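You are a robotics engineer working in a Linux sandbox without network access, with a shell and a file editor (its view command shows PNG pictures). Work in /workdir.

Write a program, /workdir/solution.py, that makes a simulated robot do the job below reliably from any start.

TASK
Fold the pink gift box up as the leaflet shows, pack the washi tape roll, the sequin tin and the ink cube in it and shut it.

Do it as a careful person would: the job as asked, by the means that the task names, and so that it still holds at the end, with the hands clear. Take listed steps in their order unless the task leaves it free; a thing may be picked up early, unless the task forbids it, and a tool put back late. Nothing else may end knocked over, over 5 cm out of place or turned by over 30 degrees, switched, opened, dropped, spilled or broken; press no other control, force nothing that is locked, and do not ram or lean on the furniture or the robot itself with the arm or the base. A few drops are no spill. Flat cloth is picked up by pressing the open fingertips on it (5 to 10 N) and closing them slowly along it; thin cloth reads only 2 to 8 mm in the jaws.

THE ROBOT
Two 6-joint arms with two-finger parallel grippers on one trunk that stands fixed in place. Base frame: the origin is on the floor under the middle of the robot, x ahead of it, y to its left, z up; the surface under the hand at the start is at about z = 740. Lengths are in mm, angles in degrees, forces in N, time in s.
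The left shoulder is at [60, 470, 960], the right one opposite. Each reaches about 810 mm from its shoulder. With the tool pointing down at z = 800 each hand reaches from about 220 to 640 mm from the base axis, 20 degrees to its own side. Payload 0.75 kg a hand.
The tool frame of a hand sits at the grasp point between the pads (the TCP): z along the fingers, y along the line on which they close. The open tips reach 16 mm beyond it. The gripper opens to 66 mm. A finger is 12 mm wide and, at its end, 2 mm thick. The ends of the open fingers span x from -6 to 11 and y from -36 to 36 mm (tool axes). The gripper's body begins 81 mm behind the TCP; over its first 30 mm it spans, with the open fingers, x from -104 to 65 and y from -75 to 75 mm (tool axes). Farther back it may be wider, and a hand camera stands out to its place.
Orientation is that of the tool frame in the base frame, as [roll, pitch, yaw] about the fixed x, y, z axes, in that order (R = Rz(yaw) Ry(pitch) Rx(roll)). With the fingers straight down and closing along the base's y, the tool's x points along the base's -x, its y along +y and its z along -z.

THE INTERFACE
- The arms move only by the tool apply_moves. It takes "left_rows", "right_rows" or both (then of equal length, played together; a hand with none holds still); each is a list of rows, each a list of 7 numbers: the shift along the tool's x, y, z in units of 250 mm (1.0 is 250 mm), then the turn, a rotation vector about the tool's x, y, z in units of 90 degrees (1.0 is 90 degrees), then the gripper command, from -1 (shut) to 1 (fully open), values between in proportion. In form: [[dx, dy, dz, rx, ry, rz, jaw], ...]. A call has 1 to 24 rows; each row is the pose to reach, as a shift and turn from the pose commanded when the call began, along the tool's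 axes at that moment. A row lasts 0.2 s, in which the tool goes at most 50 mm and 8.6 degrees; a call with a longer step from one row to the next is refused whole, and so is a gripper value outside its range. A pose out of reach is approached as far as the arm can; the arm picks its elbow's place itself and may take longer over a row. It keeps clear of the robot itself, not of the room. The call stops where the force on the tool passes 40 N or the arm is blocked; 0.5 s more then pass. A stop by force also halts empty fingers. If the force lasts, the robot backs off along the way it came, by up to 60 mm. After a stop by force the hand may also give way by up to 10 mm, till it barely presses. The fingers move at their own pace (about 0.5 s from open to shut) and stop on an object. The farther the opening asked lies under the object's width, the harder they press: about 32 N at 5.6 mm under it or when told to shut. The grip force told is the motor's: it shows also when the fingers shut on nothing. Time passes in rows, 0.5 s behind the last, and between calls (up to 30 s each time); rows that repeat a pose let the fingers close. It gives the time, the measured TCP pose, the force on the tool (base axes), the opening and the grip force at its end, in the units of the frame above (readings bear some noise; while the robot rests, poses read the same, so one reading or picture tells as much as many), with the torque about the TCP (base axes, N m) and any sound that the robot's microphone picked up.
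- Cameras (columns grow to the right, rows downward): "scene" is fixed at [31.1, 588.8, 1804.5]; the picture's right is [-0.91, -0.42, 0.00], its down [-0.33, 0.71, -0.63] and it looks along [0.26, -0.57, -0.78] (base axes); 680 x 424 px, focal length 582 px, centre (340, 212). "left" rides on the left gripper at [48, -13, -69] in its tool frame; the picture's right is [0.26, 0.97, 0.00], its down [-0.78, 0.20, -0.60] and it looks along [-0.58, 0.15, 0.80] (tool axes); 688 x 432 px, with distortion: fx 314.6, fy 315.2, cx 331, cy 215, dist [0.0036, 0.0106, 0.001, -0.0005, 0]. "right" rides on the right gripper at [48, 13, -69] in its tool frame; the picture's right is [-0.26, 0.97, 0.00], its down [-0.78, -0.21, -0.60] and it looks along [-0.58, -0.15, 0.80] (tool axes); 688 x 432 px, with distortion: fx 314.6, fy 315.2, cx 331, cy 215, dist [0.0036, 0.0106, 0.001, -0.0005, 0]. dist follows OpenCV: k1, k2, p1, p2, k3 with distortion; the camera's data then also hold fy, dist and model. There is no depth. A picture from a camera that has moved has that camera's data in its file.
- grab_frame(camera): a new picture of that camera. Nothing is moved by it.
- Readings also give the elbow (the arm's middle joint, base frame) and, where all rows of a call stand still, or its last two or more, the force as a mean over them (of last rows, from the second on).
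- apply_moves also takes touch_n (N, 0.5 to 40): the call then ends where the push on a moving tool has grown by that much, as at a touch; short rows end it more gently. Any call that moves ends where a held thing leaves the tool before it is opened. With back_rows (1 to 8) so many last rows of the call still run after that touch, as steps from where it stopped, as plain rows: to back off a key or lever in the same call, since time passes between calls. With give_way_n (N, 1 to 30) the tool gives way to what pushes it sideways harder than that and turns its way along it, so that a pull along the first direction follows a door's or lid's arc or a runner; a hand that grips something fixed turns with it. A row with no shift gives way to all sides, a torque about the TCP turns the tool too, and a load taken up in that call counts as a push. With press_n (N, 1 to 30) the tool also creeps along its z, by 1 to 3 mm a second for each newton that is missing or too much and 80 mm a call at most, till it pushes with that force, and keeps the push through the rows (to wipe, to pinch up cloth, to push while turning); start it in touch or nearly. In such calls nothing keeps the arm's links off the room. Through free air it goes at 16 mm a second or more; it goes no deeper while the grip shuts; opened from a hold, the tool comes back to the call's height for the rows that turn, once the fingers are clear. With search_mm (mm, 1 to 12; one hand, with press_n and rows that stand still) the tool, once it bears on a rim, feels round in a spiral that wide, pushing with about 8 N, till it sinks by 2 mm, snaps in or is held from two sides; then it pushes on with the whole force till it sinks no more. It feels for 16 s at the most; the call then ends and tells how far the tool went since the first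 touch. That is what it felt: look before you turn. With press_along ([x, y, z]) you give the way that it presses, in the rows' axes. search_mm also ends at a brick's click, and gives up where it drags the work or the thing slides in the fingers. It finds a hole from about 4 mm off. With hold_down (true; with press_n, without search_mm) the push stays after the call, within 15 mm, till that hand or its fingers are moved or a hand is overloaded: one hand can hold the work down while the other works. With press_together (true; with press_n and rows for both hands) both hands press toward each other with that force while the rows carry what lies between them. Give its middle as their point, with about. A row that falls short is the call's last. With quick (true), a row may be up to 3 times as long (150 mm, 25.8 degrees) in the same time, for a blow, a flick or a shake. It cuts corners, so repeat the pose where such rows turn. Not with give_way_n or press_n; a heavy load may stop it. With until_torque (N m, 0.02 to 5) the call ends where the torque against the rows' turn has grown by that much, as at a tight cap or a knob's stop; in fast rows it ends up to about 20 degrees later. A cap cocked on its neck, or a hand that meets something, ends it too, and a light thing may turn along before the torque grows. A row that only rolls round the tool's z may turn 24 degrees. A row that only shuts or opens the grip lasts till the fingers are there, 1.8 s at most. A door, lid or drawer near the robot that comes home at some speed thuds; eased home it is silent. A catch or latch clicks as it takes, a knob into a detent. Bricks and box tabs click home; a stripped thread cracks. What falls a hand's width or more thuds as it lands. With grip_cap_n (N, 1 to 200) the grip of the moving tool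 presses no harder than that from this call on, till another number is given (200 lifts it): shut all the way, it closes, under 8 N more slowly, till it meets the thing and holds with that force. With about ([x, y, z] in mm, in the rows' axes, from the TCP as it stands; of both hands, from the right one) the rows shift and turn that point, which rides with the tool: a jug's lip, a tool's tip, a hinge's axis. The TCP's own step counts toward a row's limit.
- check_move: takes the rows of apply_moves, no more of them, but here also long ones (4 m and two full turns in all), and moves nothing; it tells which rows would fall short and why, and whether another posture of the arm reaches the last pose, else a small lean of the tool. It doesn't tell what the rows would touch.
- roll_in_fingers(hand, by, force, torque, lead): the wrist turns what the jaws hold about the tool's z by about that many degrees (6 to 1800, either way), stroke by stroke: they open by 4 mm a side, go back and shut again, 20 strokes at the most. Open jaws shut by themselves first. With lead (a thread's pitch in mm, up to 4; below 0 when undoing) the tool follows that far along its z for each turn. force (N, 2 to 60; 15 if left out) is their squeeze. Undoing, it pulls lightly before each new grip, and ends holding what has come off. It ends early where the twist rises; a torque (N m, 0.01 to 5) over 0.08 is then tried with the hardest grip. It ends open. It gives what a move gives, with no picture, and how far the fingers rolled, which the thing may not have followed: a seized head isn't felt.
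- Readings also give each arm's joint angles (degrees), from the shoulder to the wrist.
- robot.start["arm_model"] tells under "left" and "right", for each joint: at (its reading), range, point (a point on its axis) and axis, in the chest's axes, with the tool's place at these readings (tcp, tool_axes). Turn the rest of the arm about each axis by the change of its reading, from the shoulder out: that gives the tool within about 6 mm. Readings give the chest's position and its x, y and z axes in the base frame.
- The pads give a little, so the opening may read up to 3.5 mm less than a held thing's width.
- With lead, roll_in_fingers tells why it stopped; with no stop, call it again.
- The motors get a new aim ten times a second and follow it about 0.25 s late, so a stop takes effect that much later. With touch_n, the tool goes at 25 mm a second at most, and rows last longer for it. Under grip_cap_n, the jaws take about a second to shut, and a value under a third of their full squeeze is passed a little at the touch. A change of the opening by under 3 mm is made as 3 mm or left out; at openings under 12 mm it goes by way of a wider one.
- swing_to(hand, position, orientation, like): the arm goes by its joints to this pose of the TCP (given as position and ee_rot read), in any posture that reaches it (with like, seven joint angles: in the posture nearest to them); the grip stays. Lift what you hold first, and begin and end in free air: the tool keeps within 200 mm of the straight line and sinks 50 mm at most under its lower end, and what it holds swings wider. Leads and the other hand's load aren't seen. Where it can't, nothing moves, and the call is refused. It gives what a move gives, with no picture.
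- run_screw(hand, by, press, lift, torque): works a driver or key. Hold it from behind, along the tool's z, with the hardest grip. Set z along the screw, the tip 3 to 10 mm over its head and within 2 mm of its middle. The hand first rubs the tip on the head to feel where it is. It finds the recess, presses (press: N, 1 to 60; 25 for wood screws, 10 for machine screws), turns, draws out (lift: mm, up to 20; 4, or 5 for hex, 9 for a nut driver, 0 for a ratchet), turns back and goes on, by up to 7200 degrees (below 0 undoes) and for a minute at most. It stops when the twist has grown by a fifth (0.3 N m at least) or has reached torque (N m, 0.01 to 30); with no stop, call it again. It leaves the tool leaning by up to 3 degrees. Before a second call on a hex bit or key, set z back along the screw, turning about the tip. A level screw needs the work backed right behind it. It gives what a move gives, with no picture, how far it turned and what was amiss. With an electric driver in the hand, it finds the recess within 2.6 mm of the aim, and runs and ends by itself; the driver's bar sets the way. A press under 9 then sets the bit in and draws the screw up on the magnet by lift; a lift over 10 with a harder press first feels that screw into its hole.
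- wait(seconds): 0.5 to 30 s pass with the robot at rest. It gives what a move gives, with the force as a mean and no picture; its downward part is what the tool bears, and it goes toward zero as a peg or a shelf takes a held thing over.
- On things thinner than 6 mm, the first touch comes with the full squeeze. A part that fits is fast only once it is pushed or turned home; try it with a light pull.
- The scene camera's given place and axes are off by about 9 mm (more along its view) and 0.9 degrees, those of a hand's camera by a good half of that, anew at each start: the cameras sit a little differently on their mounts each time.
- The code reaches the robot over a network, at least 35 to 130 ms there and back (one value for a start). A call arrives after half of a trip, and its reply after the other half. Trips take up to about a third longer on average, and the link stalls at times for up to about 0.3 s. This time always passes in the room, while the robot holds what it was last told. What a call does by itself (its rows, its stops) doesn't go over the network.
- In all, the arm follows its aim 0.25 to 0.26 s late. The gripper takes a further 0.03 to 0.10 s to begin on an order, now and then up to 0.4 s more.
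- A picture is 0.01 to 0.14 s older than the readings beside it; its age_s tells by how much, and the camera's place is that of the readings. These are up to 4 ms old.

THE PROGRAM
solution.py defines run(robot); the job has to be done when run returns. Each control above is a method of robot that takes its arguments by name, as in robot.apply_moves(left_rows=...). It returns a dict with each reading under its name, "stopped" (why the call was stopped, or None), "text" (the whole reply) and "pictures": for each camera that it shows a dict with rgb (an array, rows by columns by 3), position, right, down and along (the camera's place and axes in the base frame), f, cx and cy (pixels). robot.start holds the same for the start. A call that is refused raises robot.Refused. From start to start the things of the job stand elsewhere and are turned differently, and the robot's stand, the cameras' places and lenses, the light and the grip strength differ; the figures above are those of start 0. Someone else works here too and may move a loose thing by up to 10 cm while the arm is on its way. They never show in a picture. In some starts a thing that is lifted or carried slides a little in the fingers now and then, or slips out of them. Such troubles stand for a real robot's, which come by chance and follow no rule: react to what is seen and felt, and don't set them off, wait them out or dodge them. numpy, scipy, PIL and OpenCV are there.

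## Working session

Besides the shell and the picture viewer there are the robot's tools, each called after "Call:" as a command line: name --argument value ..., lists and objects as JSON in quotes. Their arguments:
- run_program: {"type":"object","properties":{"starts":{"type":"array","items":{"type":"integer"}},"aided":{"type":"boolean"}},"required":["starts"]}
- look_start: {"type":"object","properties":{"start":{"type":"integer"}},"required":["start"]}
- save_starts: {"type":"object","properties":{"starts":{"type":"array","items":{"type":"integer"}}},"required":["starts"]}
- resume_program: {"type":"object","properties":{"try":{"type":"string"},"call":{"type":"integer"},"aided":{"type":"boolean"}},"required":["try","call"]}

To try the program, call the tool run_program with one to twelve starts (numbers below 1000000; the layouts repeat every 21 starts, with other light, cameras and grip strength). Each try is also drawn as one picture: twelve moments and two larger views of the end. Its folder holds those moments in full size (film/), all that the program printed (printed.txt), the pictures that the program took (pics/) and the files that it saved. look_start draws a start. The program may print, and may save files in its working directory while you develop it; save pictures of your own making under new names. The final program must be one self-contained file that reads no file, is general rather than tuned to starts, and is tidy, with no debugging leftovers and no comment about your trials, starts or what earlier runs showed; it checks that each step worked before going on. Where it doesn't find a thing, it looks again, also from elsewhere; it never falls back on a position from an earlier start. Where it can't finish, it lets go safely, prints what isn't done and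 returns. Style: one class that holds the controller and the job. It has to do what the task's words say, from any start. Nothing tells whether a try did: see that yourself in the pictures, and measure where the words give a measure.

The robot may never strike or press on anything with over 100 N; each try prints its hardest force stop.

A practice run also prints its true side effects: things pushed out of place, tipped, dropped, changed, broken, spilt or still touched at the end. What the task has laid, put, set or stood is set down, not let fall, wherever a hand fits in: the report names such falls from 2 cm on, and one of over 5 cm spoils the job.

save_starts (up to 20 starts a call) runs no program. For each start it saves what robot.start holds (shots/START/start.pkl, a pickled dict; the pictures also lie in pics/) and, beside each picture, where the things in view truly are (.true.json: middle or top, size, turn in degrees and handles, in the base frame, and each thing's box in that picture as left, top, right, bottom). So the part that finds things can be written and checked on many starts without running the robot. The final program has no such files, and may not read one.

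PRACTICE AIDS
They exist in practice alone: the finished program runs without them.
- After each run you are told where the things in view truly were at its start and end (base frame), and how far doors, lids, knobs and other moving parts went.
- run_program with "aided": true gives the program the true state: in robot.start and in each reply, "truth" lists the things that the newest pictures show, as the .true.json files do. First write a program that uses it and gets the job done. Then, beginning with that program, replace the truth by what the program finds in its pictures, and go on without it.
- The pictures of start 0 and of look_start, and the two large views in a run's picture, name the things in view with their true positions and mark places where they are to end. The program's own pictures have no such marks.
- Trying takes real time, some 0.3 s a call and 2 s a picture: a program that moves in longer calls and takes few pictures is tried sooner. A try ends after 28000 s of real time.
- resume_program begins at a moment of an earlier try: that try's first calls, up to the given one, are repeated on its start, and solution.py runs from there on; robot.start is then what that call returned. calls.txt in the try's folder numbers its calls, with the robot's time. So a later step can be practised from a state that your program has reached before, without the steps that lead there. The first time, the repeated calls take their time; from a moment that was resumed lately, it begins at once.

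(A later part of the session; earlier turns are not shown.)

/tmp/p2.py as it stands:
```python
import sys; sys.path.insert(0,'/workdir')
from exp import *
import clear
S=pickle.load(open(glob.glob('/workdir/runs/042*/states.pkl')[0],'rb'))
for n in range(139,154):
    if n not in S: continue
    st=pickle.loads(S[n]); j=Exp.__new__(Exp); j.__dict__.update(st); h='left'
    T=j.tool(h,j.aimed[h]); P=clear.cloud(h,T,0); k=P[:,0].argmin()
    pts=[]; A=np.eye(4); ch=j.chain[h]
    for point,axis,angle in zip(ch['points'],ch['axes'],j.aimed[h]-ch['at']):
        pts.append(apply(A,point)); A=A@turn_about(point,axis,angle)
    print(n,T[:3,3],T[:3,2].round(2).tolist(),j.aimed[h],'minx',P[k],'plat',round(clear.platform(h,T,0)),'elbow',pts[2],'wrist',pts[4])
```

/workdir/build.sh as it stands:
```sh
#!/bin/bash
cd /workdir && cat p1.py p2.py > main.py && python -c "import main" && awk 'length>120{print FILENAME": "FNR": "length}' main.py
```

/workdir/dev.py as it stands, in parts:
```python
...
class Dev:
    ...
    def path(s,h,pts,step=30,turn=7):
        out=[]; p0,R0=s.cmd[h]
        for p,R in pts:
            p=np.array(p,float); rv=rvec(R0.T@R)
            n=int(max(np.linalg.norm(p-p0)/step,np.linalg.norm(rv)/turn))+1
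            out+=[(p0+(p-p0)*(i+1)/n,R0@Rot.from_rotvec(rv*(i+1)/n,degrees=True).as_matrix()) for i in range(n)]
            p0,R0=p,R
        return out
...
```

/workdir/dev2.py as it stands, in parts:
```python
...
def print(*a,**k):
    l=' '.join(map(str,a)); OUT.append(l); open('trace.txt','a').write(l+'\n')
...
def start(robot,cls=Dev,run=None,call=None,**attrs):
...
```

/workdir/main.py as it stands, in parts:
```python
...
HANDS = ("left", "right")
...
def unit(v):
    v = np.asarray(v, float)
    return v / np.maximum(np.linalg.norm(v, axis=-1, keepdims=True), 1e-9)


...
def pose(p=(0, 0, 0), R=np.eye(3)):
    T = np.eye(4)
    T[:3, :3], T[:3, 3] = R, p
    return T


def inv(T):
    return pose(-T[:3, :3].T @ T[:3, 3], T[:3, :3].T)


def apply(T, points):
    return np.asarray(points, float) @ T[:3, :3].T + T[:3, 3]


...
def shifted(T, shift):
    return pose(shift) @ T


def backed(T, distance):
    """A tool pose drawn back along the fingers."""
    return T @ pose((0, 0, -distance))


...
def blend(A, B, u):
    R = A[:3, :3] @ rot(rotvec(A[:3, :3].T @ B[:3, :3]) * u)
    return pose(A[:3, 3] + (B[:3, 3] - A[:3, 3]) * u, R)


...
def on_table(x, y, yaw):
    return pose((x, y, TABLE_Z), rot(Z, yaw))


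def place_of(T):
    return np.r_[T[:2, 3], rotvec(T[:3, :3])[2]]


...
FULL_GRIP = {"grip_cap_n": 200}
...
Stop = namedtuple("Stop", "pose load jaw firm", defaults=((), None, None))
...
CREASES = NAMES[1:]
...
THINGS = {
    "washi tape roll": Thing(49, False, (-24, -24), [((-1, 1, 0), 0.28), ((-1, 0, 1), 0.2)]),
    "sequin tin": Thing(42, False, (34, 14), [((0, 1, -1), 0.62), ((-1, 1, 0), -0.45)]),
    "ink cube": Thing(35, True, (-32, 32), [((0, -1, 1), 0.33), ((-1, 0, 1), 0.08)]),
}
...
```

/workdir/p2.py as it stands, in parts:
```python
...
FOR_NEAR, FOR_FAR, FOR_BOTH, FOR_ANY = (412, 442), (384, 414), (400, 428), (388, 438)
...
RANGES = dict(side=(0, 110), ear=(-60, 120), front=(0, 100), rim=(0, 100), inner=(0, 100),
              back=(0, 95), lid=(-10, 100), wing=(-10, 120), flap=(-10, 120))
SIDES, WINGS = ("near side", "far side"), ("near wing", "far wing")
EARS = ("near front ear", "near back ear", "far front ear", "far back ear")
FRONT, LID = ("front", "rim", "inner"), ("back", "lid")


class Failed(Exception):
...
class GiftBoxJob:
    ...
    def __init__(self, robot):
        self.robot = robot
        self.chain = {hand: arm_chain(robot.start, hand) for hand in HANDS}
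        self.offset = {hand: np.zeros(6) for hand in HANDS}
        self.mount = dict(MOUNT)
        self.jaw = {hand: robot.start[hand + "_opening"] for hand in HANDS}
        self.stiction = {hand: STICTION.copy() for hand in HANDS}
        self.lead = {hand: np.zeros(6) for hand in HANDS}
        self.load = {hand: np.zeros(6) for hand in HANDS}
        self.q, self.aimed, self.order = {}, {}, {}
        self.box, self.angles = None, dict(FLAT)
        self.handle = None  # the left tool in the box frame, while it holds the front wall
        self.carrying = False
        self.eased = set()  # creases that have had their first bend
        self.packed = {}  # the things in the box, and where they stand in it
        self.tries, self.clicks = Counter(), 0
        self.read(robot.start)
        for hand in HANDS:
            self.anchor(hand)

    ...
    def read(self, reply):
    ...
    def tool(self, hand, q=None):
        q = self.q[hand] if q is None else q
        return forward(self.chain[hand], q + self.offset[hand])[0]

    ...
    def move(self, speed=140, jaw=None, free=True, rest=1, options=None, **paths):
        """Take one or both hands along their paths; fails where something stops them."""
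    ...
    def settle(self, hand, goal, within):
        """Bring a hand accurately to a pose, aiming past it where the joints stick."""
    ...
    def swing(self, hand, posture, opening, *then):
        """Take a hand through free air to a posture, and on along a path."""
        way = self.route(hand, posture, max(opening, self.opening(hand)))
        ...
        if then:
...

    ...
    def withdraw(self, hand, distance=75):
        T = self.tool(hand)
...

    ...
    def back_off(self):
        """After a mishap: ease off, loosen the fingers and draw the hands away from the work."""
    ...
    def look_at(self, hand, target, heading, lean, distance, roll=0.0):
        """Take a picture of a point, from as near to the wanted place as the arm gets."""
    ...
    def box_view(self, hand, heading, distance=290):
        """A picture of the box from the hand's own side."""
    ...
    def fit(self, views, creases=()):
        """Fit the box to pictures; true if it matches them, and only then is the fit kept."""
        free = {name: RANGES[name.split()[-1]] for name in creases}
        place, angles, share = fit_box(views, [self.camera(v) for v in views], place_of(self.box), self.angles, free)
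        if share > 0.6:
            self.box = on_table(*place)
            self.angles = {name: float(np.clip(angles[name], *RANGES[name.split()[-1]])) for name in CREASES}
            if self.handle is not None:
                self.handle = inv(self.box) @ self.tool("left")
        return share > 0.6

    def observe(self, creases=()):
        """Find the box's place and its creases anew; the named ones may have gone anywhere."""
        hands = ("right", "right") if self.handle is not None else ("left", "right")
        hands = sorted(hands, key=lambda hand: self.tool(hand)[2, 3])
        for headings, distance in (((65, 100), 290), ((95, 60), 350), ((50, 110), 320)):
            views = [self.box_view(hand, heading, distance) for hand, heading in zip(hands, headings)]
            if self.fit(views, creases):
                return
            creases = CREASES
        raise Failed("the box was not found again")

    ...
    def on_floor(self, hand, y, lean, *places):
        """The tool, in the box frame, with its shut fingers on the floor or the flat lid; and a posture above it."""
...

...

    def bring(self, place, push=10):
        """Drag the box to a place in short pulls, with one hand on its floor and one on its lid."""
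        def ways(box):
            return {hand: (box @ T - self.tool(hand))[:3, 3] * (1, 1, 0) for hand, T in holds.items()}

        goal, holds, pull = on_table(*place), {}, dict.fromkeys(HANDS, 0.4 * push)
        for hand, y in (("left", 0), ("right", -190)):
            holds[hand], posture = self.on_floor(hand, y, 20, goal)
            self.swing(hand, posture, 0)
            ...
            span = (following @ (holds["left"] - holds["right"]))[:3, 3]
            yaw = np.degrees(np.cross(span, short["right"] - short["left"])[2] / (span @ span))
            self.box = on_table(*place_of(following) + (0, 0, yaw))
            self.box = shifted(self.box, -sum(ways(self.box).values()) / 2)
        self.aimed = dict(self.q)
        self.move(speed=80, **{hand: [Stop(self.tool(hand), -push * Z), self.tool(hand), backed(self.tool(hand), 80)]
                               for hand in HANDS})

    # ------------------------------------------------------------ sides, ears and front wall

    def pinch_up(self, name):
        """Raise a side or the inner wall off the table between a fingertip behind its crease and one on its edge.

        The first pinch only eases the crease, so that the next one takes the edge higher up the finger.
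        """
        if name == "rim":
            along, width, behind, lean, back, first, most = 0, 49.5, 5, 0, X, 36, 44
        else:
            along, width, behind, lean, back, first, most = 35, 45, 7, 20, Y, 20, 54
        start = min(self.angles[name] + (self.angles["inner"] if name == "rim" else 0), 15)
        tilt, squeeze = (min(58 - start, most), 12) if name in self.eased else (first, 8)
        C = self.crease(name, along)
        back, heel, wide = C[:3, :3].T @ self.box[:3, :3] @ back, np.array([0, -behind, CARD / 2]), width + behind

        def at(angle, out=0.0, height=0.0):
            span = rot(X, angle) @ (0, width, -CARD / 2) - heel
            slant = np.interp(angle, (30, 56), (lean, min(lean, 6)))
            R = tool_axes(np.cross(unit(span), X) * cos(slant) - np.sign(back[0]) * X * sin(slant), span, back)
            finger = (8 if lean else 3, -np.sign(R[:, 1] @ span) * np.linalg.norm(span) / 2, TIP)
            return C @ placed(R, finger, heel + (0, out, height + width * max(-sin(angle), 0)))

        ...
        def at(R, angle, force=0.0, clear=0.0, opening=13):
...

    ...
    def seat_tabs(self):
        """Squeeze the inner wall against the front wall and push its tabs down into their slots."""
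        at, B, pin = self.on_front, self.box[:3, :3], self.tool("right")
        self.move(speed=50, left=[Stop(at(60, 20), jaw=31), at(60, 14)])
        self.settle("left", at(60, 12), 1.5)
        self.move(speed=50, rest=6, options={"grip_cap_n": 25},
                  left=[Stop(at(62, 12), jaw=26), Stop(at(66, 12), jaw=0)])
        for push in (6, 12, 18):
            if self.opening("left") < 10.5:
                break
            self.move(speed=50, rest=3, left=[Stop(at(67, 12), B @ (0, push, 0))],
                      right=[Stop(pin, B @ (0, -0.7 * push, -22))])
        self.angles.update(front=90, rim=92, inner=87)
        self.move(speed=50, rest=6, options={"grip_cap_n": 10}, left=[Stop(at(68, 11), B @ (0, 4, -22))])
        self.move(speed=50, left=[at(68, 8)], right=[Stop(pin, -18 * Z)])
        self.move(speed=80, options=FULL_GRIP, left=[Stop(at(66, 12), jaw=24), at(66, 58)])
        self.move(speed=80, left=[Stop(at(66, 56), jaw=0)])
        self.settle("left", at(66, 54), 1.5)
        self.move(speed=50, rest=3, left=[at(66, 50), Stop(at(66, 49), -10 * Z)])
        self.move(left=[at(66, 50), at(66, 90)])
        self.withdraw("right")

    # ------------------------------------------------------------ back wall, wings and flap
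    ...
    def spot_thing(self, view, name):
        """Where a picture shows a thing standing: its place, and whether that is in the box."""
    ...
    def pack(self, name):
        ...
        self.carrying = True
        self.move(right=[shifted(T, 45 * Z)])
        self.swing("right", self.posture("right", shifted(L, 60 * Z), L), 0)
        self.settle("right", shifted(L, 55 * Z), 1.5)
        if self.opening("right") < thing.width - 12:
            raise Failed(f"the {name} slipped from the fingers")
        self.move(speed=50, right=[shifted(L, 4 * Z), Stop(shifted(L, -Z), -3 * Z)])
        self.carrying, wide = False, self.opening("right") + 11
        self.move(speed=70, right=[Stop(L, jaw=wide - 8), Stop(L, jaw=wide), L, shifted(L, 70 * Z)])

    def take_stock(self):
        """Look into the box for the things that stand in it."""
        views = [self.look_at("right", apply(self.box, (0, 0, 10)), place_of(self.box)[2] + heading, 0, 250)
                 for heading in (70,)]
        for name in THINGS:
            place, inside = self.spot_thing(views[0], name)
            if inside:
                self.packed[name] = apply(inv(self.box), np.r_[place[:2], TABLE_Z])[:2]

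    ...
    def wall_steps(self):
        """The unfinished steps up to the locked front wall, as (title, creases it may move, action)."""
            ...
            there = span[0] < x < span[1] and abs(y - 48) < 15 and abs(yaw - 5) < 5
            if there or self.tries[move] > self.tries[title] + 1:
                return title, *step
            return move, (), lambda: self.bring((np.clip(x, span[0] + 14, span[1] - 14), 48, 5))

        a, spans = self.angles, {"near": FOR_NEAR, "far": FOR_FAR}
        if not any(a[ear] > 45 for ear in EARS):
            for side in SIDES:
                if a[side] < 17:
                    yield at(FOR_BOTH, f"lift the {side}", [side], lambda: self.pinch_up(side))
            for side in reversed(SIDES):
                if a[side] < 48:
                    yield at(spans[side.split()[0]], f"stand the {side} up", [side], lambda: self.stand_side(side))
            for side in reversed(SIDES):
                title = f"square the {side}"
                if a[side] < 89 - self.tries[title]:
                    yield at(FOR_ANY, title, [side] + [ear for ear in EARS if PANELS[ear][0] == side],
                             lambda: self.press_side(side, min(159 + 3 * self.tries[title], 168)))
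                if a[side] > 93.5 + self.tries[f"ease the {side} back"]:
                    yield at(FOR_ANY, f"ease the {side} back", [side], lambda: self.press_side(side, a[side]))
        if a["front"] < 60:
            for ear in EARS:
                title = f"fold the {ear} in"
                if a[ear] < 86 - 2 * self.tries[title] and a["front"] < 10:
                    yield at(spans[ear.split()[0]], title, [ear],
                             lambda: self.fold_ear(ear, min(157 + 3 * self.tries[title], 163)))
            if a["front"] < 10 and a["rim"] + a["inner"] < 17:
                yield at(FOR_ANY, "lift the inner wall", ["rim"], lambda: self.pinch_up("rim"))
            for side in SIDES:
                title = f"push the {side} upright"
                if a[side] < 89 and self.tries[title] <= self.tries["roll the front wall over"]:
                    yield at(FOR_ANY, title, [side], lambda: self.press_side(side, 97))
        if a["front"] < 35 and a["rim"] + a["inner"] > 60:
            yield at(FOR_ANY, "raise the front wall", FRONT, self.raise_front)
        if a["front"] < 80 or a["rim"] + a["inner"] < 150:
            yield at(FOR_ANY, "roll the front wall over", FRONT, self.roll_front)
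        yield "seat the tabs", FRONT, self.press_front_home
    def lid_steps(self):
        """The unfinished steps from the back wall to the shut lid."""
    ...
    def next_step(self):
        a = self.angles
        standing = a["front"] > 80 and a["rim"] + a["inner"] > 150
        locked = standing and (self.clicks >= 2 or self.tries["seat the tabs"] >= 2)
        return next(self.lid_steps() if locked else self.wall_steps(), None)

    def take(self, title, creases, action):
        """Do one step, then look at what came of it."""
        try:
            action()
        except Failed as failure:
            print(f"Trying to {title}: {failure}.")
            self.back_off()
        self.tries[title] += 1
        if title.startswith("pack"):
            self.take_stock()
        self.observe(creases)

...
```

```bash
cd /workdir && for s in 0 5; do grep -E "roll_front|seat_tabs|roll the|seat the" runs/078_start$s*/trace.txt | cut -c1-170; echo; done
```

```text
  #455 roll_front:1282 l [1, 77, 58] F [-5, 4, 4] op 52.4 1 FW76 RIM50 IN16 [406.  36.   4.] 0
  #457 roll_front:1282 l [2, 66, 44] F [-4, 5, 4] op 55.9 1 FW84 RIM75 [406.  36.   4.] 0
  #459 roll_front:1282 l [2, 66, 38] F [-7, 7, 14] op 55.1 0 RIM89 IN19 [406.  36.   4.] 0
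  #461 roll_front:1282 l [2, 61, 37] F [-7, 8, 18] op 39.5 0 RIM76 IN43 nFE100 [406.  36.   4.] 0
  #463 roll_front:1282 l [2, 58, 29] F [1, -2, 13] op 29.3 2 FW91 RIM59 IN76 [406.  36.   4.] 0
  #465 roll_front:1282 l [2, 63, 19] F [0, -2, 5] op 21.3 1 FW88 RIM80 IN79 fFE90 nFE90 [406.  36.   4.] 0
  #467 seat_tabs:1301 l [0, 61, 13] F [0, -2, 3] op 31.2 1 IN72 [406.  36.   4.] 0
  #469 seat_tabs:1303 l [0, 68, 12] F [3, -4, 0] op 8.4 24 FW90 RIM70 IN110 [406.  36.   4.] 0
  #471 seat_tabs:1311 l [0, 68, 12] F [7, -11, 16] op 8.4 24 [406.  36.   4.] 0
  #473 seat_tabs:1312 l [0, 68, 12] F [-2, 3, 16] op 8.4 24
  #473 seat_tabs:1312 r [-1, -43, 2] F [1, 2, 17] op 0.0 25 RIM71 IN109 [405.  36.   4.] 0
  #475 seat_tabs:1313 l [-1, 68, 50] F [0, -1, -5] op 24.3 0 IN108 [405.  36.   4.] 0
  #477 seat_tabs:1314 l [1, 66, 56] F [2, -3, -2] op 0.0 22 [405.  36.   3.] 0
  #484 seat_tabs:1316 l [0, 66, 48] F [1, -1, 16] op 0.0 23 RIM81 IN98 [405.  36.   3.] 0 heard: click, click
  #486 seat_tabs:1317 l [0, 66, 89] F [1, -1, -4] op 0.0 23 [405.  36.   3.] 0
#492 t975 roll the front wall over (from 447): [403  34   4]  FW91(89) RIM77(81) IN84(98) nFE102(90)

Trying to move the box to roll the front wall over: stopped in row 8 (right hand): the force on the tool passed its limit at 40 N (the readings are from after the stop); 
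#483 t997 move the box to roll the front wall over (from 472): [402  38   5]  RIM16(8) IN6(14)
  #496 roll_front:1282 l [2, 77, 59] F [-4, 3, 6] op 52.9 1 FW80 RIM28 IN32 [397.  42.   5.] 0
  #498 roll_front:1282 l [2, 64, 46] F [-2, 3, 6] op 56.1 1 FW90 RIM50 IN36 [397.  42.   5.] 0
  #500 roll_front:1282 l [2, 68, 33] F [-4, 5, 5] op 53.4 1 FW86 RIM85 nFE93 [397.  42.   5.] 0
  #502 roll_front:1282 l [2, 66, 28] F [-3, 3, 5] op 40.5 1 FW88 RIM97 IN39 fFE90 nFE90 [397.  43.   5.] 0
  #504 roll_front:1282 l [-1, 63, 22] F [-1, -1, 6] op 30.8 2 IN48 [397.  43.   5.] 0
  #507 roll_front:1282 l [-1, 63, 19] F [2, -1, 6] op 21.1 3 IN60 [397.  43.   5.] 0
  #509 seat_tabs:1301 l [-1, 59, 15] F [0, 0, 3] op 31.3 0 IN50 [397.  43.   5.] 0
  #513 seat_tabs:1303 l [0, 67, 14] F [4, -5, -3] op 17.9 21 RIM82 IN84 [396.  45.   5.] 1
  #515 seat_tabs:1308 l [0, 73, 13] F [-3, -1, 10] op 10.4 16
  #515 seat_tabs:1308 r [-2, -41, 4] F [-1, 3, 5] op 0.0 26 FW90 RIM70 IN108 [396.  48.   5.] 0
  #517 seat_tabs:1311 l [0, 75, 9] F [-1, -3, 23] op 8.7 16 RIM82 IN99 [396.  48.   5.] 0 heard: click, click
  #519 seat_tabs:1312 l [1, 73, 8] F [-4, 4, 11] op 8.7 15
  #519 seat_tabs:1312 r [0, -41, 6] F [-4, -3, 1] op 0.0 26 [396.  47.   5.] 0
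  #521 seat_tabs:1313 l [-1, 65, 54] F [1, -1, -4] op 24.1 0 IN97 [397.  46.   5.] 0
  #523 seat_tabs:1314 l [1, 66, 57] F [1, -2, -4] op 0.0 26 [397.  46.   5.] 0
  #526 seat_tabs:1316 l [-4, 68, 40] F [2, -3, 5] op 0.0 26 [396.  49.   5.] 0
  #528 seat_tabs:1317 l [-3, 65, 88] F [0, -1, -5] op 0.0 25 [395.  50.   6.] 0
#534 t1059 roll the front wall over (from 483): [401  46   5]  FW88(89) RIM59(82) IN100(97) nFE94(90)
```

```bash
cd /workdir && python - <<'EOF'
s=open('p2.py').read()
def rep(a,b,n=1):
    global s
    assert s.count(a)==n,(s.count(a),a)
    s=s.replace(a,b)
# pinch squeeze
rep('''    def pinch_up(self, name):''','''    def pinch_up(self, name, tries):''')
rep('''        tilt, squeeze = (min(58 - start, most), 12) if name in self.eased else (first, 8)
''','''        tilt, squeeze = min(58 - start, most) if name in self.eased else first, (12, 12, 15, 10)[tries % 4]
''')
rep('''                if a[side] < 17:
                    yield at(FOR_BOTH, f"lift the {side}", [side], lambda: self.pinch_up(side))
''','''                title = f"lift the {side}"
                if a[side] < 17:
                    yield at(FOR_BOTH, title, [side], lambda: self.pinch_up(side, self.tries[title]))
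''')
rep('''            if a["front"] < 10 and a["rim"] + a["inner"] < 17:
                yield at(FOR_ANY, "lift the inner wall", ["rim"], lambda: self.pinch_up("rim"))
''','''            title = "lift the inner wall"
            if a["front"] < 10 and a["rim"] + a["inner"] < 11:
                yield at(FOR_ANY, title, ["rim"], lambda: self.pinch_up("rim", self.tries[title]))
''')
# bring
old=s[s.index("    def bring(self"):s.index("    # ------------------------------------------------------------ sides, ears and front wall")]
new='''    def bring(self, place):
        """Drag the box to a place in short pulls, with one hand on its floor and one on its lid."""
        def ways(box):
            return {hand: (box @ T - self.tool(hand))[:3, 3] * (1, 1, 0) for hand, T in holds.items()}

        def travels():
            return {hand: np.linalg.norm((goal @ T - self.box @ T)[:2, 3]) for hand, T in holds.items()}

        def pressed(hand, T, force=0):
            return Stop(T, force - push[hand] * Z, firm=(push[hand], push[hand] + 6))

        goal, holds, pull = on_table(*place), {}, dict.fromkeys(HANDS, 4.0)
        for hand, y in (("left", 0), ("right", -190)):
            holds[hand], posture = self.on_floor(hand, y, 20, goal)
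            self.swing(hand, posture, 0)
        push = {hand: 9 + 7 * travel / sum(travels().values()) for hand, travel in travels().items()}
        self.move(**{hand: [backed(self.box @ T, 8)] for hand, T in holds.items()})
        self.move(speed=40, rest=2, **{hand: [pressed(hand, self.box @ T, -4 * Z)._replace(firm=(15, 22))]
                                       for hand, T in holds.items()})
        holds = {hand: pose(apply(inv(self.box), self.tool(hand)[:3, 3]), T[:3, :3]) for hand, T in holds.items()}
        for _ in range(24):
            farthest = max(travels().values())
            if farthest < 4:
                break
            following = blend(self.box, goal, min(12 / farthest, 1))
            wanted, self.aimed = ways(following), dict(self.q)
            self.move(speed=40, **{hand: [pressed(hand, following @ holds[hand], unit(way) * min(
                pull[hand], 1.2 * np.linalg.norm(way) + 2))] for hand, way in wanted.items()})
            short = ways(following)
            for hand in HANDS:
                pull[hand] = np.clip(pull[hand] + 0.2 * short[hand] @ unit(wanted[hand]), 0, 12)
            span = (following @ (holds["left"] - holds["right"]))[:3, 3]
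            yaw = np.degrees(np.cross(span, short["right"] - short["left"])[2] / (span @ span))
            self.box = on_table(*place_of(following) + (0, 0, yaw))
            self.box = shifted(self.box, -sum(ways(self.box).values()) / 2)
        self.aimed = dict(self.q)
        self.move(speed=80, **{hand: [Stop(self.tool(hand), -push[hand] * Z), self.tool(hand),
                                      backed(self.tool(hand), 80)] for hand in HANDS})

'''
s=s.replace(old,new)
# seat tabs
rep('''        self.move(speed=50, rest=6, options={"grip_cap_n": 10}, left=[Stop(at(68, 11), B @ (0, 4, -22))])
        self.move(speed=50, left=[at(68, 8)], right=[Stop(pin, -18 * Z)])
        self.move(speed=80, options=FULL_GRIP, left=[Stop(at(66, 12), jaw=24), at(66, 58)])
        self.move(speed=80, left=[Stop(at(66, 56), jaw=0)])
        self.settle("left", at(66, 54), 1.5)
        self.move(speed=50, rest=3, left=[at(66, 50), Stop(at(66, 49), -10 * Z)])
        self.move(left=[at(66, 50), at(66, 90)])
        self.withdraw("right")
''','''        for push in (22, 30):
            if self.clicks < 2:
                self.move(speed=50, rest=5, left=[Stop(at(68, 12), B @ (0, 3, -push), firm=(push, push + 2))])
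        self.move(speed=50, left=[at(68, 9)], right=[Stop(pin, -18 * Z)])
        self.move(speed=80, options=FULL_GRIP, left=[Stop(at(66, 12), jaw=24), at(66, 58)])
        if self.clicks < 2:
            self.move(speed=80, left=[Stop(at(66, 56), jaw=0)])
            self.settle("left", at(66, 54), 1.5)
            self.move(speed=50, rest=3, left=[at(66, 50), Stop(at(66, 49), -10 * Z, firm=(14, 18))])
        self.move(left=[at(66, 54), at(66, 90)])
        self.withdraw("right")
''')
rep('''        self.move(speed=50, rest=6, options={"grip_cap_n": 25},
''','''        self.move(speed=50, rest=6, options={"grip_cap_n": 20},
''')
# observe
rep('''        hands = ("right", "right") if self.handle is not None else ("left", "right")
        hands = sorted(hands, key=lambda hand: self.tool(hand)[2, 3])
        for headings, distance in (((65, 100), 290), ((95, 60), 350), ((50, 110), 320)):
            views = [self.box_view(hand, heading, distance) for hand, heading in zip(hands, headings)]
            if self.fit(views, creases):
                return
            creases = CREASES
''','''        for headings, distance in (((65, 100), 290), ((95, 60), 350), ((50, 110), 320), ((80, 80), 380)):
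            hands = ("left", "right") if self.handle is None else ("right", "right")
            hands = sorted(hands, key=lambda hand: self.tool(hand)[2, 3])
            try:
                if self.fit([self.box_view(*view, distance) for view in zip(hands, headings)], creases):
                    return
            except Failed as failure:
                print(f"Trying to look at the box: {failure}.")
                self.back_off()
            creases = CREASES
''')
rep('''            self.angles = {name: float(np.clip(angles[name], *RANGES[name.split()[-1]])) for name in CREASES}
''','''            self.angles = {name: float(np.clip(angles[name], *RANGES[name.split()[-1]])) for name in CREASES}
            self.angles.update(WALLED if self.locked else {})
''')
rep('''        free = {name: RANGES[name.split()[-1]] for name in creases}
''','''        free = {name: RANGES[name.split()[-1]] for name in creases if not (self.locked and name in WALLED)}
''')
rep('''FRONT, LID = ("front", "rim", "inner"), ("back", "lid")
''','''FRONT, LID = ("front", "rim", "inner"), ("back", "lid")
WALLED = dict.fromkeys(SIDES + FRONT + EARS[::2], 90.0)  # the creases that the locked front wall fixes
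''')
rep('''        self.carrying = False
        self.eased''','''        self.carrying = self.locked = False
        self.eased''')
rep('''        standing = a["front"] > 80 and a["rim"] + a["inner"] > 150
        locked = standing and (self.clicks >= 2 or self.tries["seat the tabs"] >= 2)
        return next(self.lid_steps() if locked else self.wall_steps(), None)
''','''        standing = a["front"] > 78 and a["rim"] + a["inner"] > 140
        self.locked |= standing and (self.clicks >= 2 or self.tries["seat the tabs"] >= 3)
        return next(self.lid_steps() if self.locked else self.wall_steps(), None)
''')
rep('''        if title.startswith("pack"):
            self.take_stock()
''','')
rep('''        self.move(speed=70, right=[Stop(L, jaw=wide - 8), Stop(L, jaw=wide), L, shifted(L, 70 * Z)])
''','''        self.move(speed=70, right=[Stop(L, jaw=wide - 8), Stop(L, jaw=wide), L, shifted(L, 70 * Z)])
        self.take_stock()
''')
rep('''        views = [self.look_at("right", apply(self.box, (0, 0, 10)), place_of(self.box)[2] + heading, 0, 250)
                 for heading in (70,)]
        for name in THINGS:
            place, inside = self.spot_thing(views[0], name)
''','''        view = self.look_at("right", apply(self.box, (0, 0, 10)), place_of(self.box)[2] + 70, 0, 250)
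        for name in THINGS:
            place, inside = self.spot_thing(view, name)
''')
open('p2.py','w').write(s)
EOF
./build.sh; cat dry2.py | head -60; time python dry2.py 0 1 | tail -50
```

```text
"""kinematic dry run of main.py: python dry2.py start [seed] [first title]"""
import sys,pickle,json,glob,inspect as I
sys.path.insert(0,'/workdir')
import main,clear; from main import *
np.set_printoptions(precision=1,suppress=True,linewidth=200)
S=int(sys.argv[1]); seed=int(sys.argv[2]) if len(sys.argv)>2 else 0; rng=np.random.default_rng(seed)
st=pickle.load(open(f'/workdir/shots/{S}/start.pkl','rb'))
TR={t['name']:t for f in glob.glob(f'/workdir/shots/{S}/pics/*.true.json') for t in (lambda T:T if isinstance(T,list) else T['things'])(json.load(open(f)))}
def where(): return '<'.join([f'{f.function}:{f.lineno}' for f in I.stack()[2:] if f.filename.endswith('main.py') and f.function not in('move','<lambda>','take','work','<dictcomp>','plan')][:2])
class Fake:
    Refused=RuntimeError
    def __init__(s): s.start=st; s.t=0; s.n=0
    def apply_moves(s,**k):
        s.n+=1
        for h in HANDS:
            if h+'_rows' in k:
                R=np.vstack([np.zeros(7),k[h+'_rows']])
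                for a,b in zip(R,R[1:]):
                    d=np.linalg.norm(a[:3]-b[:3])*250; an=np.linalg.norm(rotvec(rot(a[3:6]*90).T@rot(b[3:6]*90)))
                    if d>50 or an>8.6: print('ROW TOO LONG',h,d,an,where())
                n=len(R)-1
        s.t+=.2*n+.5; return dict(stopped=None,text='')
    def wait(s,seconds): s.t+=seconds; return dict(stopped=None,text='')
SEEN=set()
class Dry(GiftBoxJob):
    title=''; creases=()
    def read(s,r):
        if 'pictures' in r: return GiftBoxJob.read(s,r)
        s.reply=r; s.q={h:s.aimed[h].copy() for h in HANDS}
    def opening(s,h):
        if s.jaw[h]>=6: return s.jaw[h]
        fs=[f.function for f in I.stack()[1:6]]
        if h=='left' and (s.handle is not None or 'take_front' in fs or 'seat_tabs' in fs): return 8.7
        if 'pinch_up' in fs: return 45
        if 'overbend_wing' in fs: return 35
        if h=='right' and s.title.startswith('pack') : return THINGS[s.title[9:]].width-2
        return 0
    def look(s,h): return dict(hand=h,q=s.q[h],opening=66)
    def fit(s,views,creases=()): return True
    def calibrate(s,v): return True
    def crowding(s,*a): return 0
    def spot_thing(s,v,name):
        if name not in TR: return np.array([340,-320,0.]),False
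        return np.r_[TR[name]['centre'][:2],TR[name]['yaw']],False
    def take_stock(s):
        GiftBoxJob.take_stock(s); s.packed[s.title[9:]]=np.array(THINGS[s.title[9:]].spot)
    def take(s,title,creases,action):
        s.title,s.creases=title,creases; print('--',title,place_of(s.box).round()) if '-v' in sys.argv else 0
        GiftBoxJob.take(s,title,creases,action)
        if 'roll' in title: s.clicks=2
        if 'push the' in title: s.angles[creases[0]]=92
        if seed and ('slide' in title or s.clicks<2):
            s.box=on_table(*(place_of(s.box)+rng.uniform(-1,1,3)*((9,9,3) if s.clicks<2 else (4,4,2))))
            if s.handle is not None: s.handle=inv(s.box)@s.tool('left')
    def route(s,h,goal,op):
        way=GiftBoxJob.route(s,h,goal,op); return way
    def plan(s,h,path,speed):
        steps=GiftBoxJob.plan(s,h,path,speed); o=OTHER[h]; W={}; other=clear.cloud(o,s.tool(o,s.aimed[o]),s.jaw[o])
        w=where(); free=w.startswith('swing')
        for q,_,_,jaw in steps[::2]+steps[-1:]:
! square the far side | swing:884<press_side:1195 l [('leaflet/', -3)]
! fold the flap in | turn_leaf:1438 r [('cam/near wing', 0)]
! fold the flap in | turn_leaf:1441 r [('cam/near wing', 0)]
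The box is folded, packed and shut.
dry ok 1044 s 408 calls
real	0m42.115s
user	0m40.376s
sys	0m0.201s
```

```bash
cd /workdir && cat > solution.py <<'EOF'
import sys; sys.path.insert(0,'/workdir')
from dev2 import *
W=dict.fromkeys('press_side fold_ear roll_front seat_tabs raise_front raise_back overbend_wing shut_lid pack'.split(),'own')
W['pinch_up']=None
def run(robot):
    start(robot,watch=W,most=4,limit=1900)
EOF
```

```text
(no output)
```

Call:
run_program --starts '[1,2,4,7,8,12,13,15,16,17,18,19]' --aided true

```text
start 1: the program ran to its end; ended at 1148 s after 646 calls; force stops 4, the hardest at 47 N; side effects: none; picture: runs/080_start1/film.png
truly, at the start (base frame, mm): pink gift box middle [397.0, 3.0, 741.0], turned -162.0 degrees; washi tape roll middle [291.0, -288.0, 750.0], turned -82.0 degrees; pink gift box inside top [398.0, 1.0, 743.0], turned -162.0 degrees; sequin tin middle [419.0, -334.0, 750.0], turned -103.0 degrees; ink cube middle [579.0, -297.0, 750.0], turned -101.0 degrees; price board middle [409.0, -487.0, 777.0], turned -90.0 degrees; header sign middle [489.0, -487.0, 779.0], turned -90.0 degrees; stand post middle [574.0, -452.0, 835.0], turned -90.0 degrees; stand post middle [574.0, -522.0, 835.0], turned -90.0 degrees; ball nut middle [329.0, -455.0, 752.0], turned -90.0 degrees; parts holder middle [492.0, -487.0, 752.0], turned -90.0 degrees; ball nut middle [329.0, -519.0, 752.0], turned -90.0 degrees; pink gift box lid flap middle [480.0, -252.0, 741.0], turned to 0.0 degrees (shut 90.0, open 0.0); charm peg middle [393.0, -646.0, 758.0], turned -90.0 degrees; pink gift box right lid wing middle [366.0, -203.0, 741.0], turned to 0.0 degrees (shut 90.0, open 0.0); pink gift box right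 side middle [298.0, -29.0, 741.0], turned to 0.0 degrees (shut 90.0, open 0.0)
truly, at the end (base frame, mm): pink gift box middle [408.0, 36.0, 741.0], turned -174.0 degrees; pink gift box inside top [408.0, 34.0, 743.0], turned -174.0 degrees; sequin tin middle [419.0, -334.0, 750.0], turned -103.0 degrees; ink cube middle [579.0, -297.0, 750.0], turned -101.0 degrees; pink gift box inner wall middle [399.0, 128.0, 795.0], turned to 82.3 degrees (shut 90.0, open 0.0); pink gift box wall top middle [397.0, 141.0, 776.0], turned to 5.5 degrees (shut 90.0, open 0.0); pink gift box right front ear middle [349.0, 98.0, 763.0], turned to 90.6 degrees (shut 90.0, open 0.0); pink gift box left back ear middle [470.0, -24.0, 764.0], turned to 95.5 degrees (shut 90.0, open 0.0); pink gift box right back ear middle [359.0, -36.0, 763.0], turned to 93.2 degrees (shut 90.0, open 0.0); pink gift box back wall middle [417.0, -58.0, 742.0], turned to 0.0 degrees (shut 90.0, open 0.0); pink gift box lid middle [426.0, -146.0, 742.0], turned to -0.0 degrees (shut 90.0, open 0.0); pink gift box front wall middle [399.0, 123.0, 758.0], turned to 45.0 degrees (shut 90.0, open 0.0); pink gift box left lid wing middle [520.0, -140.0, 742.0], turned to 0.4 degrees (shut 90.0, open 0.0); pink gift box right side middle [327.0, 28.0, 764.0], turned to 91.0 degrees (shut 90.0, open 0.0); pink gift box left front ear middle [454.0, 108.0, 764.0], turned to 92.6 degrees (shut 90.0, open 0.0); pink gift box left side middle [489.0, 44.0, 764.0], turned to 90.7 degrees (shut 90.0, open 0.0)
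truly, parts that move: pink gift box lid flap turns from 90 (shut) to 0 (open) degrees: 0 at the start, 0 to 0.4 on the way, 0.4 at the end; pink gift box right lid wing turns from 90 (shut) to 0 (open) degrees: 0 at the start, 0 to 0.8 on the way, 0.6 at the end; pink gift box right side turns from 90 (shut) to 0 (open) degrees: 0 at the start, 0 to 158.8 on the way, 91 at the end; pink gift box right back ear turns from 90 (shut) to 0 (open) degrees: 0 at the start, -72.5 to 161.6 on the way, 93.2 at the end; pink gift box lid turns from 90 (shut) to 0 (open) degrees: 0 at the start, -0.2 to 0.2 on the way, -0 at the end; pink gift box right front ear turns from 90 (shut) to 0 (open) degrees: -0 at the start, -66.2 to 166.7 on the way, 90.6 at the end; pink gift box back wall turns from 90 (shut) to 0 (open) degrees: -0 at the start, -1 to 5.1 on the way, 0 at the end; pink gift box front wall turns from 90 (shut) to 0 (open) degrees: -0 at the start, -0.7 to 90.6 on the way, 45 at the end
real 1898s cpu 72s ['#632 t1116 roll the front wall over (from 608): [412  33   7]  FW48(46) RIM6(5) IN80(82) fFE94(93)', '#646 t1147 move the box to roll the front wall over (from 632): [410  39   6] ']

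start 2: the program ran to its end; ended at 1339 s after 744 calls; force stops 5, the hardest at 44 N; side effects: none; picture: runs/080_start2/film.png
truly, at the start (base frame, mm): pink gift box middle [444.0, 2.0, 741.0], turned 171.0 degrees; washi tape roll middle [302.0, -311.0, 750.0], turned -92.0 degrees; pink gift box inside top [444.0, 0.0, 743.0], turned 171.0 degrees; sequin tin middle [412.0, -341.0, 750.0], turned -111.0 degrees; ink cube middle [547.0, -327.0, 750.0], turned -106.0 degrees; pink gift box right side middle [341.0, 18.0, 741.0], turned to 0.0 degrees (shut 90.0, open 0.0); pink gift box right back ear middle [327.0, -75.0, 741.0], turned to 0.0 degrees (shut 90.0, open 0.0); pink gift box right front ear middle [356.0, 113.0, 741.0], turned to -0.0 degrees (shut 90.0, open 0.0); pink gift box back wall middle [429.0, -91.0, 741.0], turned to -0.0 degrees (shut 90.0, open 0.0); pink gift box front wall middle [458.0, 95.0, 741.0], turned to -0.0 degrees (shut 90.0, open 0.0); pink gift box wall top middle [462.0, 120.0, 741.0], turned to -0.0 degrees (shut 90.0, open 0.0); pink gift box inner wall middle [466.0, 146.0, 741.0], turned to 0.0 degrees (shut 90.0, open 0.0); pink gift box right lid wing middle [322.0, -168.0, 741.0], turned to 0.0 degrees (shut 90.0, open 0.0); pink gift box left side middle [547.0, -14.0, 741.0], turned to 0.0 degrees (shut 90.0, open 0.0); pink gift box lid flap middle [403.0, -263.0, 741.0], turned to 0.0 degrees (shut 90.0, open 0.0); pink gift box lid middle [416.0, -179.0, 741.0], turned to 0.0 degrees (shut 90.0, open 0.0)
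truly, at the end (base frame, mm): pink gift box middle [411.0, 42.0, 742.0], turned -174.0 degrees; washi tape roll middle [302.0, -311.0, 750.0], turned -92.0 degrees; pink gift box inside top [411.0, 41.0, 743.0], turned -174.0 degrees; sequin tin middle [412.0, -341.0, 750.0], turned -111.0 degrees; ink cube middle [547.0, -327.0, 750.0], turned -106.0 degrees; pink gift box inner wall middle [403.0, 119.0, 789.0], turned to 25.1 degrees (shut 90.0, open 0.0); pink gift box wall top middle [401.0, 141.0, 778.0], turned to 82.7 degrees (shut 90.0, open 0.0); pink gift box right front ear middle [352.0, 104.0, 763.0], turned to 91.2 degrees (shut 90.0, open 0.0); pink gift box left back ear middle [474.0, -17.0, 764.0], turned to 96.0 degrees (shut 90.0, open 0.0); pink gift box lid middle [430.0, -140.0, 742.0], turned to -0.0 degrees (shut 90.0, open 0.0); pink gift box right back ear middle [363.0, -31.0, 763.0], turned to 90.7 degrees (shut 90.0, open 0.0); pink gift box back wall middle [421.0, -51.0, 742.0], turned to -0.0 degrees (shut 90.0, open 0.0); pink gift box front wall middle [403.0, 129.0, 758.0], turned to 47.9 degrees (shut 90.0, open 0.0); pink gift box left lid wing middle [524.0, -133.0, 742.0], turned to 0.4 degrees (shut 90.0, open 0.0); pink gift box right side middle [331.0, 34.0, 764.0], turned to 91.4 degrees (shut 90.0, open 0.0); pink gift box right lid wing middle [337.0, -152.0, 742.0], turned to 0.8 degrees (shut 90.0, open 0.0)
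truly, parts that move: pink gift box right side turns from 90 (shut) to 0 (open) degrees: 0 at the start, 0 to 158.1 on the way, 91.4 at the end; pink gift box right back ear turns from 90 (shut) to 0 (open) degrees: 0 at the start, -70.2 to 161.6 on the way, 90.7 at the end; pink gift box right front ear turns from 90 (shut) to 0 (open) degrees: -0 at the start, -63.5 to 161.7 on the way, 91.2 at the end; pink gift box back wall turns from 90 (shut) to 0 (open) degrees: -0 at the start, -0.2 to 0.4 on the way, -0 at the end; pink gift box front wall turns from 90 (shut) to 0 (open) degrees: -0 at the start, -0.3 to 90.6 on the way, 47.9 at the end; pink gift box wall top turns from 90 (shut) to 0 (open) degrees: -0 at the start, -0.2 to 140.9 on the way, 82.7 at the end; pink gift box inner wall turns from 90 (shut) to 0 (open) degrees: 0 at the start, 0 to 47.9 on the way, 25.1 at the end; pink gift box right lid wing turns from 90 (shut) to 0 (open) degrees: 0 at the start, 0 to 0.8 on the way, 0.8 at the end
real 2215s cpu 82s ['#731 t1307 roll the front wall over (from 704): [417  28   6]  FW53(51) RIM87(84) IN21(26) fFE89(88)', '#744 t1338 move the box to roll the front wall over (from 731): [417  46   6]  FW49(48) IN21(25)']

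start 4: the program ran to its end; ended at 1262 s after 675 calls; force stops 1, the hardest at 40 N; side effects: none; picture: runs/080_start4/film.png
truly, at the start (base frame, mm): pink gift box middle [366.0, 27.0, 741.0], turned -166.0 degrees; washi tape roll middle [313.0, -355.0, 750.0], turned -76.0 degrees; pink gift box inside top [366.0, 26.0, 743.0], turned -166.0 degrees; sequin tin middle [474.0, -352.0, 750.0], turned -81.0 degrees; ink cube middle [545.0, -274.0, 750.0], turned -59.0 degrees; pink gift box right side middle [265.0, 3.0, 741.0], turned to 0.0 degrees (shut 90.0, open 0.0); pink gift box right back ear middle [287.0, -88.0, 741.0], turned to 0.0 degrees (shut 90.0, open 0.0); pink gift box back wall middle [388.0, -64.0, 741.0], turned to -0.0 degrees (shut 90.0, open 0.0); pink gift box right front ear middle [242.0, 97.0, 741.0], turned to -0.0 degrees (shut 90.0, open 0.0); pink gift box front wall middle [344.0, 119.0, 741.0], turned to -0.0 degrees (shut 90.0, open 0.0); pink gift box wall top middle [338.0, 144.0, 741.0], turned to -0.0 degrees (shut 90.0, open 0.0); pink gift box right lid wing middle [318.0, -176.0, 741.0], turned to 0.0 degrees (shut 90.0, open 0.0); pink gift box inner wall middle [332.0, 169.0, 741.0], turned to 0.0 degrees (shut 90.0, open 0.0); pink gift box left side middle [467.0, 52.0, 741.0], turned to 0.0 degrees (shut 90.0, open 0.0); pink gift box lid middle [409.0, -151.0, 741.0], turned to -0.0 degrees (shut 90.0, open 0.0); pink gift box left back ear middle [489.0, -39.0, 741.0], turned to 0.0 degrees (shut 90.0, open 0.0)
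truly, at the end (base frame, mm): pink gift box middle [395.0, 21.0, 741.0], turned 168.0 degrees; washi tape roll middle [313.0, -355.0, 750.0], turned -76.0 degrees; pink gift box inside top [394.0, 19.0, 743.0], turned 168.0 degrees; sequin tin middle [474.0, -352.0, 750.0], turned -81.0 degrees; ink cube middle [545.0, -274.0, 750.0], turned -59.0 degrees; pink gift box lid flap middle [353.0, -169.0, 882.0], turned to 61.7 degrees (shut 90.0, open 0.0); pink gift box right lid wing middle [290.0, -103.0, 830.0], turned to 95.5 degrees (shut 90.0, open 0.0); pink gift box lid middle [362.0, -129.0, 817.0], turned to 8.4 degrees (shut 90.0, open 0.0); pink gift box wall top middle [409.0, 88.0, 787.0], turned to 86.5 degrees (shut 90.0, open 0.0); pink gift box front wall middle [410.0, 91.0, 764.0], turned to 89.4 degrees (shut 90.0, open 0.0); pink gift box inner wall middle [409.0, 84.0, 765.0], turned to 92.6 degrees (shut 90.0, open 0.0); pink gift box left lid wing middle [437.0, -136.0, 830.0], turned to 98.9 degrees (shut 90.0, open 0.0); pink gift box left side middle [474.0, 3.0, 764.0], turned to 91.2 degrees (shut 90.0, open 0.0); pink gift box right back ear middle [326.0, -33.0, 763.0], turned to 92.2 degrees (shut 90.0, open 0.0); pink gift box right side middle [316.0, 38.0, 764.0], turned to 91.3 degrees (shut 90.0, open 0.0); pink gift box back wall middle [375.0, -67.0, 755.0], turned to 37.5 degrees (shut 90.0, open 0.0)
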